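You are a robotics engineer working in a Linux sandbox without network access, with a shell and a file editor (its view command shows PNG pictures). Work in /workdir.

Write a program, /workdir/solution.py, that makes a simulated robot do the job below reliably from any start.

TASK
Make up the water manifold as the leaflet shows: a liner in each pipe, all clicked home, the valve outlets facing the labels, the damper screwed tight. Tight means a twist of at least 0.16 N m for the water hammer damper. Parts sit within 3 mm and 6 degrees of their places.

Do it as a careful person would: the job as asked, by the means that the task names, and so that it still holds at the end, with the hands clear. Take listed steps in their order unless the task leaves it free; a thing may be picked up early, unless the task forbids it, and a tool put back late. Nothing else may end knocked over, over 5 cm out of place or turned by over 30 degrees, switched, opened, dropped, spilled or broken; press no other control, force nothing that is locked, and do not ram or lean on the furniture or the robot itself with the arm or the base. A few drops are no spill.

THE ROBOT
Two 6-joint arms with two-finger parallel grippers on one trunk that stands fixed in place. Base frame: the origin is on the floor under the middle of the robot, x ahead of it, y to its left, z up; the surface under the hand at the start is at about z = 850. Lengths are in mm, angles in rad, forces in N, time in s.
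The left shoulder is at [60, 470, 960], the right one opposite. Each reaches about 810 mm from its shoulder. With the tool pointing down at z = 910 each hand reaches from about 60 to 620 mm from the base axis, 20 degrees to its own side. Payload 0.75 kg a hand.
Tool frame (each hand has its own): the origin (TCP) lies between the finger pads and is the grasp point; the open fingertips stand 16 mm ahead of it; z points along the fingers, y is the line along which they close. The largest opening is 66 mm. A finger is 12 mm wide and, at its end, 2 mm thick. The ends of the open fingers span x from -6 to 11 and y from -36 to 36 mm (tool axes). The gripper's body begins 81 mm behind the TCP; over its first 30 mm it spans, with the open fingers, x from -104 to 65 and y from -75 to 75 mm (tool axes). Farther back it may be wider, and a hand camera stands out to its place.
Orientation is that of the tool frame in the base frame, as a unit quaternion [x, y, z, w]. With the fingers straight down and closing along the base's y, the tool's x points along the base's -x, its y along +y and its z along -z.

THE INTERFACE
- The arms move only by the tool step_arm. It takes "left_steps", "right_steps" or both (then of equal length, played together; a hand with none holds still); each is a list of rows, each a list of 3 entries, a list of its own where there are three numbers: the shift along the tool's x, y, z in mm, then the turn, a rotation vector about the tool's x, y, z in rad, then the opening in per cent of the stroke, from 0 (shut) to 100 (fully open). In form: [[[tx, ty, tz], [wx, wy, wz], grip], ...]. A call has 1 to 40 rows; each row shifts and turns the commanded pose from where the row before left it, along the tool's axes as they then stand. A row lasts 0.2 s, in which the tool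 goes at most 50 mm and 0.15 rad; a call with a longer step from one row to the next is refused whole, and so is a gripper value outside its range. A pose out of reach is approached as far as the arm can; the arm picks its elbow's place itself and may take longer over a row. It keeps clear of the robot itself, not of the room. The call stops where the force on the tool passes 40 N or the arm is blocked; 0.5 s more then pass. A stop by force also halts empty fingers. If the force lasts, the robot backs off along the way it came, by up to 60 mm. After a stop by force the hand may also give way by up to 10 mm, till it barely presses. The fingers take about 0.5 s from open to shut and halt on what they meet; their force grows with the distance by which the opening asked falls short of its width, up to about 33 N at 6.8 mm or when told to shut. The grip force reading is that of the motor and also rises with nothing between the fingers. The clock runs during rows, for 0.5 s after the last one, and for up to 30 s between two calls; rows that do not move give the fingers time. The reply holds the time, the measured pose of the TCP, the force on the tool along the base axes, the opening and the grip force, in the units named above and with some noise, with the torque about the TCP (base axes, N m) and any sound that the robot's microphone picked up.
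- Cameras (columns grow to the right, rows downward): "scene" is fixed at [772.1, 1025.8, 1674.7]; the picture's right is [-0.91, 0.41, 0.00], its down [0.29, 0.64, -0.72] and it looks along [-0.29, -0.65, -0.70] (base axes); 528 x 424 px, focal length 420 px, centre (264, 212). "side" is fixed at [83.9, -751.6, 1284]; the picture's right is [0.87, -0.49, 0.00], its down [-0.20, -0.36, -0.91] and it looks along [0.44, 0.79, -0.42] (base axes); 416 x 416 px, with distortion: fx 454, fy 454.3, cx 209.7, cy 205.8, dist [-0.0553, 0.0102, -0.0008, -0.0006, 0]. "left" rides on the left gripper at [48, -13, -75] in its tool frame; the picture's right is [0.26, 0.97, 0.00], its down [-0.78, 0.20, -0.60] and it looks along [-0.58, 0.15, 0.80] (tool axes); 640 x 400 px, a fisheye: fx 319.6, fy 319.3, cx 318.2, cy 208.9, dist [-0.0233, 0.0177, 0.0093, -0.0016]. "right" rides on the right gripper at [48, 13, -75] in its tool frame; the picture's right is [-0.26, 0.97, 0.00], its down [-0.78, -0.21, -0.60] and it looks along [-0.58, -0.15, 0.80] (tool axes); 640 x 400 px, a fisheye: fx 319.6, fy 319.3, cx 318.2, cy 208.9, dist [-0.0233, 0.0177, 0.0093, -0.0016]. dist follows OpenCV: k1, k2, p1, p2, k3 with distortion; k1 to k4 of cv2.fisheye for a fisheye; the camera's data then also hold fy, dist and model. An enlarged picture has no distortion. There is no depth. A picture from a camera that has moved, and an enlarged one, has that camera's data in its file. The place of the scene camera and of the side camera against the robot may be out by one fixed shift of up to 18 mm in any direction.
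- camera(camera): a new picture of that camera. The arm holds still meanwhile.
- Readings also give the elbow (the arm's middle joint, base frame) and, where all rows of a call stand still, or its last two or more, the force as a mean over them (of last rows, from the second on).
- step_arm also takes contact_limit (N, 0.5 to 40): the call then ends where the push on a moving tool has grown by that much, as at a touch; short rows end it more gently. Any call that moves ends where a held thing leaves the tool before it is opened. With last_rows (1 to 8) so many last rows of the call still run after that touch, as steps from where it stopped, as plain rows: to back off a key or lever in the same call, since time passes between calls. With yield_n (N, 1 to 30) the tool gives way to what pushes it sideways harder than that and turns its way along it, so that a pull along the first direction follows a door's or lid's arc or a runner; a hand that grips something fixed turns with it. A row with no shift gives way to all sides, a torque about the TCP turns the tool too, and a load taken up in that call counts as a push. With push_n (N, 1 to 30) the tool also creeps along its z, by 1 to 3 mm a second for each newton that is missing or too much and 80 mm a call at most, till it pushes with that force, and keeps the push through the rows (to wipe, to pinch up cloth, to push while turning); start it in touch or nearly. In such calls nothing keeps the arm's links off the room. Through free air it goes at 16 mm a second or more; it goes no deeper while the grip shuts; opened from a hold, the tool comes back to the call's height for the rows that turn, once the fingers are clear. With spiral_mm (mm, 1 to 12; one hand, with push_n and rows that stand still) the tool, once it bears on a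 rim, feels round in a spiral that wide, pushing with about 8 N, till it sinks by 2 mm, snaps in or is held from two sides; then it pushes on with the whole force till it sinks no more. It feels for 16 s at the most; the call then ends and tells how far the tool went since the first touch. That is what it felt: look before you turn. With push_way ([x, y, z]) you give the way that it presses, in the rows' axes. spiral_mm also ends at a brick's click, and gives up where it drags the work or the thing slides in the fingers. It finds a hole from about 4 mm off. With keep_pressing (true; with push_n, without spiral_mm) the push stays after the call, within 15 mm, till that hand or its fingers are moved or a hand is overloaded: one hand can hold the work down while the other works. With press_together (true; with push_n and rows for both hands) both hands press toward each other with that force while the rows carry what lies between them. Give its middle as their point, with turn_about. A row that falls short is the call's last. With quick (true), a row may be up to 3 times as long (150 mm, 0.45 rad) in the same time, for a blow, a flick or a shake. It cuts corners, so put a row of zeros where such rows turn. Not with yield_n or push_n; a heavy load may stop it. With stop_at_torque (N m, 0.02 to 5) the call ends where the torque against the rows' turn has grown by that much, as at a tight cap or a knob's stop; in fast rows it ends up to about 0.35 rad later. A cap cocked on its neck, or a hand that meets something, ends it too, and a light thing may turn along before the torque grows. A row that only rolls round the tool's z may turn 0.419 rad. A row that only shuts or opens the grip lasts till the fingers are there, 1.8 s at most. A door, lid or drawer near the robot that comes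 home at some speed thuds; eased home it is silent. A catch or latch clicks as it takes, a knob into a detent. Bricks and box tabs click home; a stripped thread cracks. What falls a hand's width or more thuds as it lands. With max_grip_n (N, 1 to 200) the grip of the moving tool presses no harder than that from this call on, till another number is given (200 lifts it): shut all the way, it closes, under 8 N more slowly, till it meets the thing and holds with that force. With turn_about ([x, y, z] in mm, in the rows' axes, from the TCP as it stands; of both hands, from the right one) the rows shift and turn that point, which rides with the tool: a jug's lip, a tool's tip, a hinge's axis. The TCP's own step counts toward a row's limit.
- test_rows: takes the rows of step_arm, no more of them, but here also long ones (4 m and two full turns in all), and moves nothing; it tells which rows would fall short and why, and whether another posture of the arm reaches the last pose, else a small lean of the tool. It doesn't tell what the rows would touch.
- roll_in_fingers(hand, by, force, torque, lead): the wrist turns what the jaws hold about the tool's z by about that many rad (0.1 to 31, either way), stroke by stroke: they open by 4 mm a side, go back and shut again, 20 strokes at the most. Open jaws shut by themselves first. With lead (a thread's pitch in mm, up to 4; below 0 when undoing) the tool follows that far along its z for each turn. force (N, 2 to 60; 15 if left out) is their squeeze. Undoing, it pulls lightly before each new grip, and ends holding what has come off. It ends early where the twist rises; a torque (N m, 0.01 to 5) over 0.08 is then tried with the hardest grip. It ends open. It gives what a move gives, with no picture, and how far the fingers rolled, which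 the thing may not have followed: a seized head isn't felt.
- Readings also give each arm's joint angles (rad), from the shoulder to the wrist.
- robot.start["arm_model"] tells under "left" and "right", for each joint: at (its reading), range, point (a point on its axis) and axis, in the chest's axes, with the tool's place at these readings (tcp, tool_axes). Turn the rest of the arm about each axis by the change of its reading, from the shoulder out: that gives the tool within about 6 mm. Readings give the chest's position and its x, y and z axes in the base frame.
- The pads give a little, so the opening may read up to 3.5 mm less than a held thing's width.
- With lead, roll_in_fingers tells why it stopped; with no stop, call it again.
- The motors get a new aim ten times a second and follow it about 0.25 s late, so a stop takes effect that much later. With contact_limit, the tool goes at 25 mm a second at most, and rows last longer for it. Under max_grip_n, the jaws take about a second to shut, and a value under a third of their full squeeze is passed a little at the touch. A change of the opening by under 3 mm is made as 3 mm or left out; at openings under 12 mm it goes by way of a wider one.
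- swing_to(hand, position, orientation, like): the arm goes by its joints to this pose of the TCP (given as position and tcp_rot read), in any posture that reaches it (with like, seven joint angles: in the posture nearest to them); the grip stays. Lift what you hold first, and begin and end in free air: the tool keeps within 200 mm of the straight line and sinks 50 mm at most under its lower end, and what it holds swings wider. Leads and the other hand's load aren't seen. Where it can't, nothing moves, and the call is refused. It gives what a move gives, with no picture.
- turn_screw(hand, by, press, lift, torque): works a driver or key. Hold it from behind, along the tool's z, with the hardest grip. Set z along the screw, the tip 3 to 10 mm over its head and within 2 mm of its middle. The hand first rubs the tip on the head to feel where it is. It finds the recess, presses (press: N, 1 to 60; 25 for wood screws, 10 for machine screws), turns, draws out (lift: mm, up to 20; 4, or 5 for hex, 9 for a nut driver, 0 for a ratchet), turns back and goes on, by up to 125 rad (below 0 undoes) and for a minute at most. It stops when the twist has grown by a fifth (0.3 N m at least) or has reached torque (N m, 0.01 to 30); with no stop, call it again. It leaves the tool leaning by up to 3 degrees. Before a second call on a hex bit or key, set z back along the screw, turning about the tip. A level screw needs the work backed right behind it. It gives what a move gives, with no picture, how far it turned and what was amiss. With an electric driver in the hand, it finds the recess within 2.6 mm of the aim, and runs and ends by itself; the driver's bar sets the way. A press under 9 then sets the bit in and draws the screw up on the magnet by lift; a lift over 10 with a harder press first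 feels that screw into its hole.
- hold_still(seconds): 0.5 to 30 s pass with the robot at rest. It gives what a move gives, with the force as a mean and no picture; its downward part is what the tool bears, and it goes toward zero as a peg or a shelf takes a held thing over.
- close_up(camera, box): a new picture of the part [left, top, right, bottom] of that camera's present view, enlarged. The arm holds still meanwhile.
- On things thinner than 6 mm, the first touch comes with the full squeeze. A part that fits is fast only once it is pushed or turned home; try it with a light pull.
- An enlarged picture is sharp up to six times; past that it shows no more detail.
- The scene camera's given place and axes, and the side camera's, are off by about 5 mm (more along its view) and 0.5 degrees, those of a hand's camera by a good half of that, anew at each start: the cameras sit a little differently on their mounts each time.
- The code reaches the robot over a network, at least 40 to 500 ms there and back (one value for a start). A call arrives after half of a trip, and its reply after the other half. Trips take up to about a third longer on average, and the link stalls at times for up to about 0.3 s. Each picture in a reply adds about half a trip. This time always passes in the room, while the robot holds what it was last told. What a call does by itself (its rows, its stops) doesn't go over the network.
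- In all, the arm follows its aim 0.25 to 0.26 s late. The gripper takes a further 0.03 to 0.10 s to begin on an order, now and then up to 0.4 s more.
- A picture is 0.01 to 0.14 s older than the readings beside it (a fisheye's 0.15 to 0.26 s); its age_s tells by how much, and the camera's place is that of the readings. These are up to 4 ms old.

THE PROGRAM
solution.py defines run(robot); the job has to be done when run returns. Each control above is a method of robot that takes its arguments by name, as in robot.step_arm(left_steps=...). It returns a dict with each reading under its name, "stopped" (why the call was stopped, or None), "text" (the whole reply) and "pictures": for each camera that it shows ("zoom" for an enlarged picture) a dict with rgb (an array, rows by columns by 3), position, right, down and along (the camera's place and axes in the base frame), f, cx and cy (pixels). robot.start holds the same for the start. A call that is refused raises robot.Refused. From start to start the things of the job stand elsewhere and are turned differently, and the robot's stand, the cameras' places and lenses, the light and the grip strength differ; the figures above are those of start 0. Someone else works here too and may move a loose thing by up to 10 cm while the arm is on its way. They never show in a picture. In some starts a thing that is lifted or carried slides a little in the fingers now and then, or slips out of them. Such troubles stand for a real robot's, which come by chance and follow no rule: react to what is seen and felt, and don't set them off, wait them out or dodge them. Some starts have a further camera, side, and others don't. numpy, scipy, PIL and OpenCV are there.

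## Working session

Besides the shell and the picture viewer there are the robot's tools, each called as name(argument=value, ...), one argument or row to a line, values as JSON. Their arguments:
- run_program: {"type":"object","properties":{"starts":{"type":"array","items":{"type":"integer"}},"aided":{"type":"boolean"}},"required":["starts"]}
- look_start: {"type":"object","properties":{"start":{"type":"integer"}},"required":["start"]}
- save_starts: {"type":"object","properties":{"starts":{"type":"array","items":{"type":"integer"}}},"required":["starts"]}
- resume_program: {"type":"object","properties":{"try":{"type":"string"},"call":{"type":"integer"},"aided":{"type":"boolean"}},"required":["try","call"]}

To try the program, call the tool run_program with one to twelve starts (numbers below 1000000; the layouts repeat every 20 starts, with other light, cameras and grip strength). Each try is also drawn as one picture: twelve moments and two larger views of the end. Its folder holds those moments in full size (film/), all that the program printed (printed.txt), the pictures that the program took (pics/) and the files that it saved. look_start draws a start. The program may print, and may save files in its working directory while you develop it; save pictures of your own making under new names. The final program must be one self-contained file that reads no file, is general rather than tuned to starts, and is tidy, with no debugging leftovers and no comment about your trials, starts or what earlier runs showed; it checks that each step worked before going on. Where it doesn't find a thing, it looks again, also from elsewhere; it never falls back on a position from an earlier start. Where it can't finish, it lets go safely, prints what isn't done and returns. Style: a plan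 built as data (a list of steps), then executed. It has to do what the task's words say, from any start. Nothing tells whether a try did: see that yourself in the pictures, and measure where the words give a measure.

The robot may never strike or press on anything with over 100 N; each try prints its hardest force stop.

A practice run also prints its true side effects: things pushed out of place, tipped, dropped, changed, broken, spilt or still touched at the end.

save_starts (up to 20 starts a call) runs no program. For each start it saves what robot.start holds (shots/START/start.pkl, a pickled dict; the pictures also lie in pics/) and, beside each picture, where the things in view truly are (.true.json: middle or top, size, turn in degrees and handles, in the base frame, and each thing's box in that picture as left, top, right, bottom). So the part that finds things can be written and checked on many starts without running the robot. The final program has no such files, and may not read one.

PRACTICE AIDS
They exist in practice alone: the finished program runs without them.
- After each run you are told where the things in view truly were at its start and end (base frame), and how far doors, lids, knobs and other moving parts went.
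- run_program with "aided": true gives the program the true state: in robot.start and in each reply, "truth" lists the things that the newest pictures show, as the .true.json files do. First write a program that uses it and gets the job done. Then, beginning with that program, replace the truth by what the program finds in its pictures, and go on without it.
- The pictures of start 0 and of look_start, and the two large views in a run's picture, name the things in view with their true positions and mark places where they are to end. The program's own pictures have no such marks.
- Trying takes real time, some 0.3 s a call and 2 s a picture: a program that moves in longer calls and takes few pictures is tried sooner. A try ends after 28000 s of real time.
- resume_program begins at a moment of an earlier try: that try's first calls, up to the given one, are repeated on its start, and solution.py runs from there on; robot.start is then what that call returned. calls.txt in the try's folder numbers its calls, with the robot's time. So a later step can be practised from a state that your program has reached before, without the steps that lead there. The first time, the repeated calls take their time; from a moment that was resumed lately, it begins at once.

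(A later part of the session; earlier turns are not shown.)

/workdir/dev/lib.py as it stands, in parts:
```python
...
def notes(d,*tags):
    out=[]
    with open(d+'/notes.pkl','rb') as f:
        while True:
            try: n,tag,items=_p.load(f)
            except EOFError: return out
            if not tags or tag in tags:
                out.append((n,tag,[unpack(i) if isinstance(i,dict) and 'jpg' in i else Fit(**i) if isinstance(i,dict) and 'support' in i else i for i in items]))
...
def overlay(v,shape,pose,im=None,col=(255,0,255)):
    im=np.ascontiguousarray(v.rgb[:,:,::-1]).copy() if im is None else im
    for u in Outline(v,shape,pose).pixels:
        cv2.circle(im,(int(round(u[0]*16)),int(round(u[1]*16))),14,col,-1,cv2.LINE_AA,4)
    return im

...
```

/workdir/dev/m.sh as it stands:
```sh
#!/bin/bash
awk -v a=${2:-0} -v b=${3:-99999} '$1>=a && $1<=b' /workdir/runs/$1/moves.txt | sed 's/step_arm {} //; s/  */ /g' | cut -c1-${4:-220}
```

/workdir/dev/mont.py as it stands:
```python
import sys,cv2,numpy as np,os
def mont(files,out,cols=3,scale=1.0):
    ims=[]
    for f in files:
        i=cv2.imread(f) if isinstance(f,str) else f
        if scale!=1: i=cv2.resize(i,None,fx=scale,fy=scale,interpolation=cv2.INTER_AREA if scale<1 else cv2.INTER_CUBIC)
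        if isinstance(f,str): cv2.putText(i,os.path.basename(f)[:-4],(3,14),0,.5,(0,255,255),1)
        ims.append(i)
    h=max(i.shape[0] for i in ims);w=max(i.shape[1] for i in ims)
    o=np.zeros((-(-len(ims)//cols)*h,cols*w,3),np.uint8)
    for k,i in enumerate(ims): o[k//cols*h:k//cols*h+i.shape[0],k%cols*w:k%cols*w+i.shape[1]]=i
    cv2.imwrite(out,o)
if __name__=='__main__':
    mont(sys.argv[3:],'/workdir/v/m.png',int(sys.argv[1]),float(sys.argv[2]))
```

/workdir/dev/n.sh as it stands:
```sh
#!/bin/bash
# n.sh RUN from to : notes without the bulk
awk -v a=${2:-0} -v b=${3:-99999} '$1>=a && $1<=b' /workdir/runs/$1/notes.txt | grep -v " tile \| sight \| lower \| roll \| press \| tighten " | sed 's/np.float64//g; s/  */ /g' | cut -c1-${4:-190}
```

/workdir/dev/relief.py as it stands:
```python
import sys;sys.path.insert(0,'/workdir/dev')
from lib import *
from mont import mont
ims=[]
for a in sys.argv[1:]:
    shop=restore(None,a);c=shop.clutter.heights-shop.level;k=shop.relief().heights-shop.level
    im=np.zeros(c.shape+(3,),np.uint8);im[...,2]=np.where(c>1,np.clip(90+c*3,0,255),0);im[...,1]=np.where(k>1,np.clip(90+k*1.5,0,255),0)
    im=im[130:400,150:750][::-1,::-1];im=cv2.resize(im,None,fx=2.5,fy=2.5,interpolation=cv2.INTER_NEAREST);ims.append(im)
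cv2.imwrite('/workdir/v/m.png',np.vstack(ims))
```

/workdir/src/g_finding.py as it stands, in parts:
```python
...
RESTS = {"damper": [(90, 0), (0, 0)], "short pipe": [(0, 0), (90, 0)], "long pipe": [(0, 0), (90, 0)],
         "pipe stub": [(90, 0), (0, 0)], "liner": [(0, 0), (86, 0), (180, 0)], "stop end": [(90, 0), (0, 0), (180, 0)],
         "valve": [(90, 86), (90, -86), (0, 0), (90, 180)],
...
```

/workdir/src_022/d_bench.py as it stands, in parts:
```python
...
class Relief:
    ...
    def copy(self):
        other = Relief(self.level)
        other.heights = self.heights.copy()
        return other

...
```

View /workdir/v/m.png

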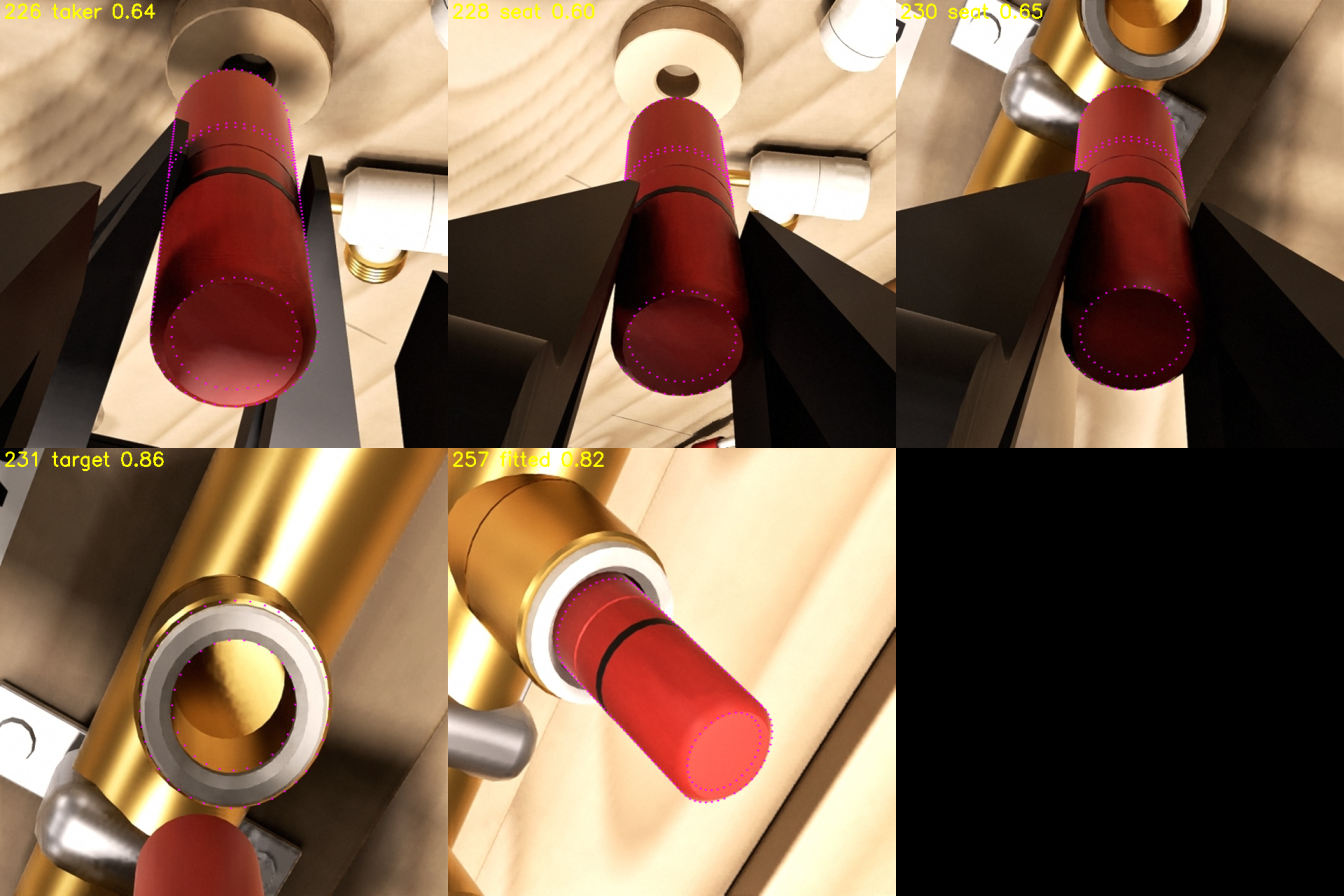

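```bash
cd /workdir && dev/n.sh 023_start3 196 230; python3 - <<'E'
import sys;sys.path.insert(0,'/workdir/dev')
from lib import *
from mont import mont
ims=[]
for d in ('runs/023_start3','runs/023_start9','runs/023_start5'):
    for n,t,it in notes(d,'inspect','fitted'):
        if 'pipe stub' in [x for x in it if isinstance(x,str)]:
            im=overlay(it[0],SHAPES['pipe stub'],it[1].pose);cv2.putText(im,f'{d[-2:]} {n} {t}',(5,25),0,.9,(0,255,255),2);ims.append(im)
mont(ims,'/workdir/v/m.png',3,.7)
E
```

```text
196 hold pipe stub [529.83 507.1 854.19] left side 180.00 -16.00 16 8.62
197 inspect view fit 0.88/152 pipe stub [ 0.13 0.82 -0. 1.19 -0.49 -0.2 ]
198 marks 0.95789385 5.5091124
199 second view fit 0.68/390 pipe stub [ 0.16 1.21 0. -2.99 0.33 0.8 ]
200 take pipe stub 13.90 32.50 [-8.6, 0.3, 6.7]
201 seat view fit 0.46/172 pipe stub [-141.71 1.04 -110.51 -14.45 -2.13 13.05] [ 0.65 2.05 -0.92] [ 0.97 0.01 -0.25]
202 set down pipe stub left 0 [306. -36.] 30.00 1.53
203 seat view fit 0.65/171 pipe stub [-141.77 0.36 -110.01 -13.81 -0.08 12.13] [0.15 0.58 0.98] [ 0.98 0. -0.2 ]
217 hold pipe stub [315.21 -36.25 857.75] right side 180.00 0.00 16 3.08
218 inspect view fit 0.66/217 pipe stub [ 0.79 -1.43 0.02 2.82 -1.32 -1.98]
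219 marks 0.15791321 5.3572636
220 second view fit 0.66/436 pipe stub [ 0.08 -0.11 -0. 0.15 -0.04 -0.02]
221 take pipe stub 13.90 32.70 [0.6, 2.1, 4.5]
222 seat view fit 0.66/142 pipe stub [-125.58 1.9 -127.04 -13.88 0.19 7.79] [-0.15 -0.34 -0.4 ] [ 1. -0. 0.02]
223 meeting 4 420 4.69 ((330, -70, 1010), 110, 60, 0)
224 seat view fit 0.68/145 pipe stub [-125.36 2.2 -127.53 -14.03 -0.16 7.39] [-10.71 0.54 -0.41] [ 1. -0. -0.01]
225 taker view fit 0.66/232 pipe stub [ 0.35 0.51 -0. -1.24 -0.42 -1.25]
226 taker view fit 0.64/467 pipe stub [ 0.02 0.06 -0. 0.06 0.16 0.52]
227 take pipe stub 13.40 32.80 [-2.1, 5.3, 0.0]
228 seat view fit 0.60/151 pipe stub [-179.54 2.94 0.06 2.72 -1. 52.83] [-1.75 0.56 0.99] [ 0. -0. -1.]
229 yaw 285.00 0.21
230 seat view fit 0.65/151 pipe stub [-179.99 2.95 -0.07 0.97 -0.45 53.83] [0.59 0.24 1.08] [-0.01 0. -1. ]
```

View /workdir/v/m.png

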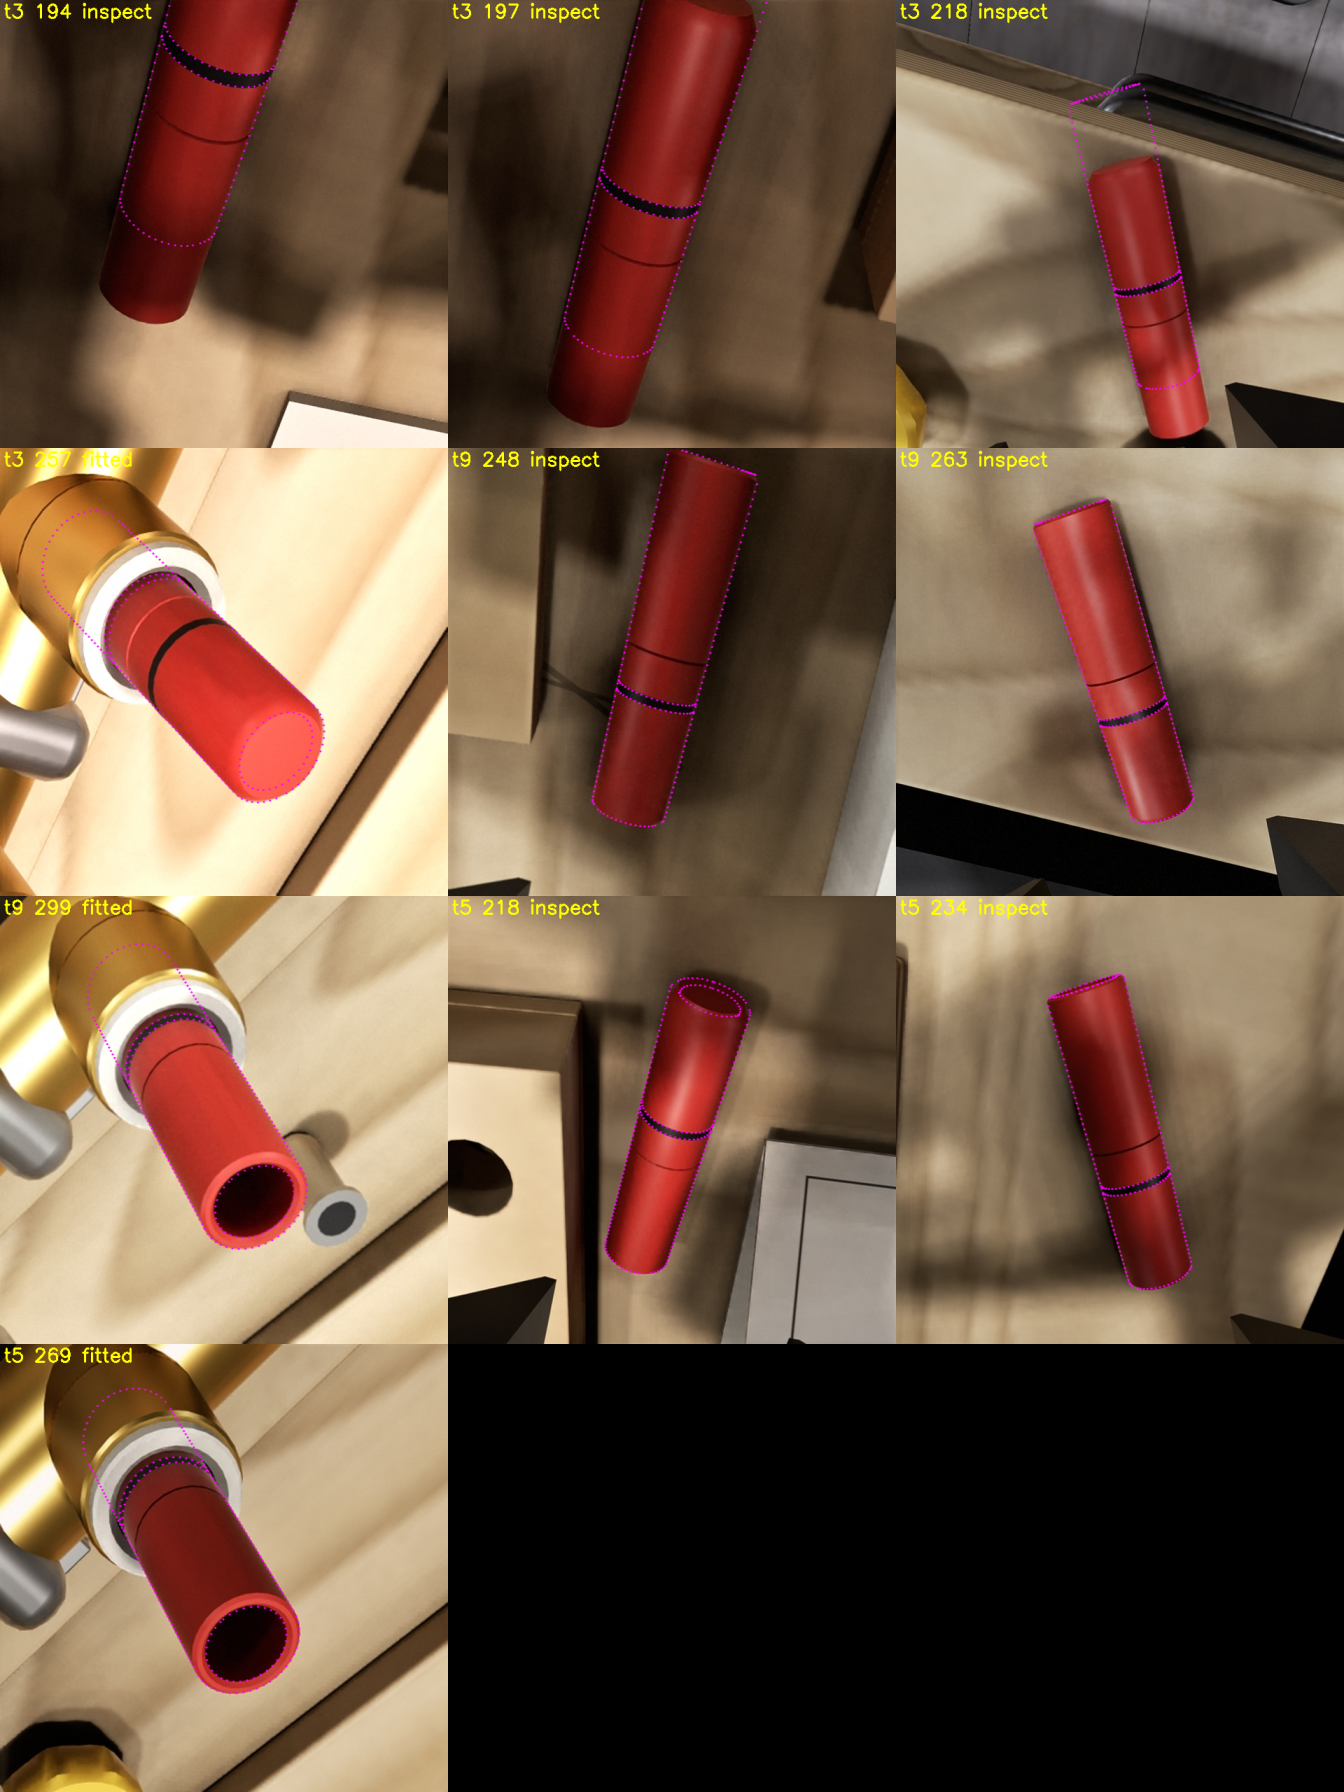

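```bash
cd /workdir && grep " tighten " runs/023_start0/notes.txt runs/023_start9/notes.txt runs/023_start2/notes.txt runs/023_start5/notes.txt| cut -d: -f2 | cut -d' ' -f3- | tr '\n' '|'; echo; dev/n.sh 023_start5 | grep -v "second\|flip\|base\|target\|yaw\|seat" | sed -n '8,14p;40,70p' | cut -c1-150; dev/m.sh 023_start2 103 110 150;  python3 - <<'E'
import sys;sys.path.insert(0,'/workdir/dev')
from lib import *
from mont import mont
import glob
print(sorted(glob.glob('runs/023_start2/film/*')))
ims=[]
for d,sel in (('runs/023_start2',(49,50,228,230)),):
    for n,t,it in notes(d):
        if n in sel: ims.append(it[0].rgb[:,:,::-1].copy())
ims.append(cv2.imread('shots/2/pics/'+sorted(os.path.basename(f) for f in glob.glob('shots/2/pics/*right.png'))[0]) if (os:=__import__('os')) else None)
ims.append(cv2.resize(cv2.imread(glob.glob('shots/2/pics/*scene.png')[0])[20:280,120:420],None,fx=2.2,fy=2.2))
mont(ims,'/workdir/v/m.png',3,.9)
E
python3 - <<'E'
import shutil;shutil.copy('/workdir/v/m.png','/workdir/v/m2.png')
E
python3 dev/relief.py runs/023_start2/cp_4.pkl runs/023_start5/cp_8.pkl
```

```text
-0.00 -0.03 0.05|0.02 0.24 0.05|0.04 0.34 0.05|0.04 0.34 0.05|0.01 0.24 0.06|0.04 0.24 0.06|0.04 0.29 0.06|0.05 0.36 0.06|0.04 0.36 0.06|0.00 0.07 0.04|0.02 0.33 0.04|0.04 0.35 0.04|-0.00 0.13 0.05|0.01 0.26 0.05|0.04 0.32 0.05|0.04 0.32 0.05|0.04 0.45 0.05|0.05 0.43 0.05|
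53 meeting 4 445 4.74 ((330, -70, 1010), 130, 60, 30)
55 taker view fit 0.87/152 damper [ 0.12 0.19 40.01 -0.65 0.37 -0.12]
56 taker view fit 0.61/316 damper [ 0.04 -0.09 40.21 0.05 0.06 0.08]
57 take damper 30.70 33.10 [-3.7, 8.2, -0.5]
105 fitted view fit 0.95/166 damper [-0.08 0.11 25.16 -0.22 0.13 0.24] [0.95, 0.95, 0.95, 0.43] True
106 STEP long pipe on the washer port 434.20 cp 1 call 237
107 hold long pipe [392.13 400.31 921.19] left top 270.00 16.00 113 1.27
239 meeting 4 423 4.68 ((330, -70, 1010), 110, 60, 0)
241 taker view fit 0.88/233 pipe stub [-0.07 1.15 0. -0.69 0.35 0.24]
242 taker view fit 0.68/470 pipe stub [-0.6 -0.42 -0. 0.07 -0.06 0.33]
243 take pipe stub 13.30 32.90 [-5.2, 8.7, 0.6]
269 fitted view fit 0.95/152 pipe stub [ 0.12 -0.02 0. -0.58 0.22 -1.67] [0.95, 0.95, 0.47, 0.42] True
270 STEP liner on the sink port 817.10 cp 5 call 486
271 hold liner [258.39 159.78 864.84] left top 225.00 0.00 26 0.17
273 inspect view fit 0.94/148 liner [-0.85 0.62 -0.06 -0.17 0.22 2.06]
275 take liner 12.90 32.60 [1.2, -1.4, 5.9]
297 lined view fit 0.92/107 fit 0.45/69
298 fitted view fit 0.96/93 liner [ 0.8 1.64 -0. 0.37 -0.29 0.53] [0.95, 0.96, 0.2, 0.21] False
299 STEP liner on the washer port 872.00 cp 6 call 522
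300 hold liner [423.43 199.84 864.84] left top 45.00 0.00 26 0.51
302 inspect view fit 0.86/150 liner [ 0.76 -0.61 -0.35 -0.91 -0.98 1.97]
304 take liner 0.00 25.20 [-0.4, -0.4, 1.2]
305 TROUBLE liner on the washer port the jaws did not get the liner
306 hold liner [436.59 357.72 864.84] left top 345.00 0.00 26 0.63
308 inspect view fit 0.95/148 liner [-0.44 -0.21 -0.35 -1.45 -0.26 2.28]
310 take liner 12.90 32.90 [-4.7, 1.6, -0.2]
330 lined view fit 0.93/108 fit 0.51/71
331 fitted view fit 0.97/93 liner [ 0.44 0.28 -0. 0.04 -0.14 2.72] [0.97, 0.97, 0.34, 0.22] False
332 STEP liner on the dishes port 955.60 cp 7 call 576
333 hold liner [432.77 264.53 864.84] left top 15.00 8.00 26 0.93
335 inspect view fit 0.95/130 liner [ 0.23 0.14 0.06 -1.29 -0.56 3.3 ]
337 take liner 12.90 33.00 [1.4, -0.2, 7.0]
345 lined view fit 0.95/109 fit 0.47/71
346 fitted view fit 0.97/93 liner [ 0.61 1.92 -0. 0.51 -0.17 0.08] [0.96, 0.97, 0.16, 0.15] False
347 STEP liner on the spare port 997.40 cp 8 call 602
348 hold liner [422.49 198.74 866.99] left top 45.00 0.00 26 2.55
350 inspect view fit 0.20/149 liner [ 0.09 -0.57 -0.32 -8.38 3.69 -0.04]
351 TROUBLE liner on the spare port the liner is not where it was seen
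103 right 5 t 157.1 [ 487.54 -127.67 905.2 ] F [3.2, 2.0, 15.2] op 47.2 0.1 
104 right 1 t 157.9 [ 487.53 -127.66 905.1 ] F [2.9, 1.5, 19.5] op 47.5 0.1 
105 right 1 t 158.7 [ 487.43 -127.68 904.88] F [5.3, 4.0, 25.2] op 47.9 0.0 
106 right 1 t 159.5 [ 487.61 -128.16 904.74] F [5.4, 4.5, 30.4] op 47.9 0.0 
108 right 5 t 161.2 [ 487.37 -128.04 905.21] F [-4.5, -2.8, 1.6] op 47.5 0.0 STOP stopped in row 3 (right hand): the force on the tool passed its limi
109 right 4 t 162.8 [ 483.76 -131.57 953.4 ] F [-12.0, -7.9, -2.8] op 47.9 0.0 
['runs/023_start2/film/00_0s.png', 'runs/023_start2/film/01_27s.png', 'runs/023_start2/film/02_57s.png', 'runs/023_start2/film/03_85s.png', 'runs/023_start2/film/04_107s.png', 'runs/023_start2/film/05_163s.png', 'runs/023_start2/film/06_202s.png', 'runs/023_start2/film/07_252s.png', 'runs/023_start2/film/08_316s.png', 'runs/023_start2/film/09_411s.png', 'runs/023_start2/film/10_508s.png', 'runs/023_start2/film/11_626s.png']
```

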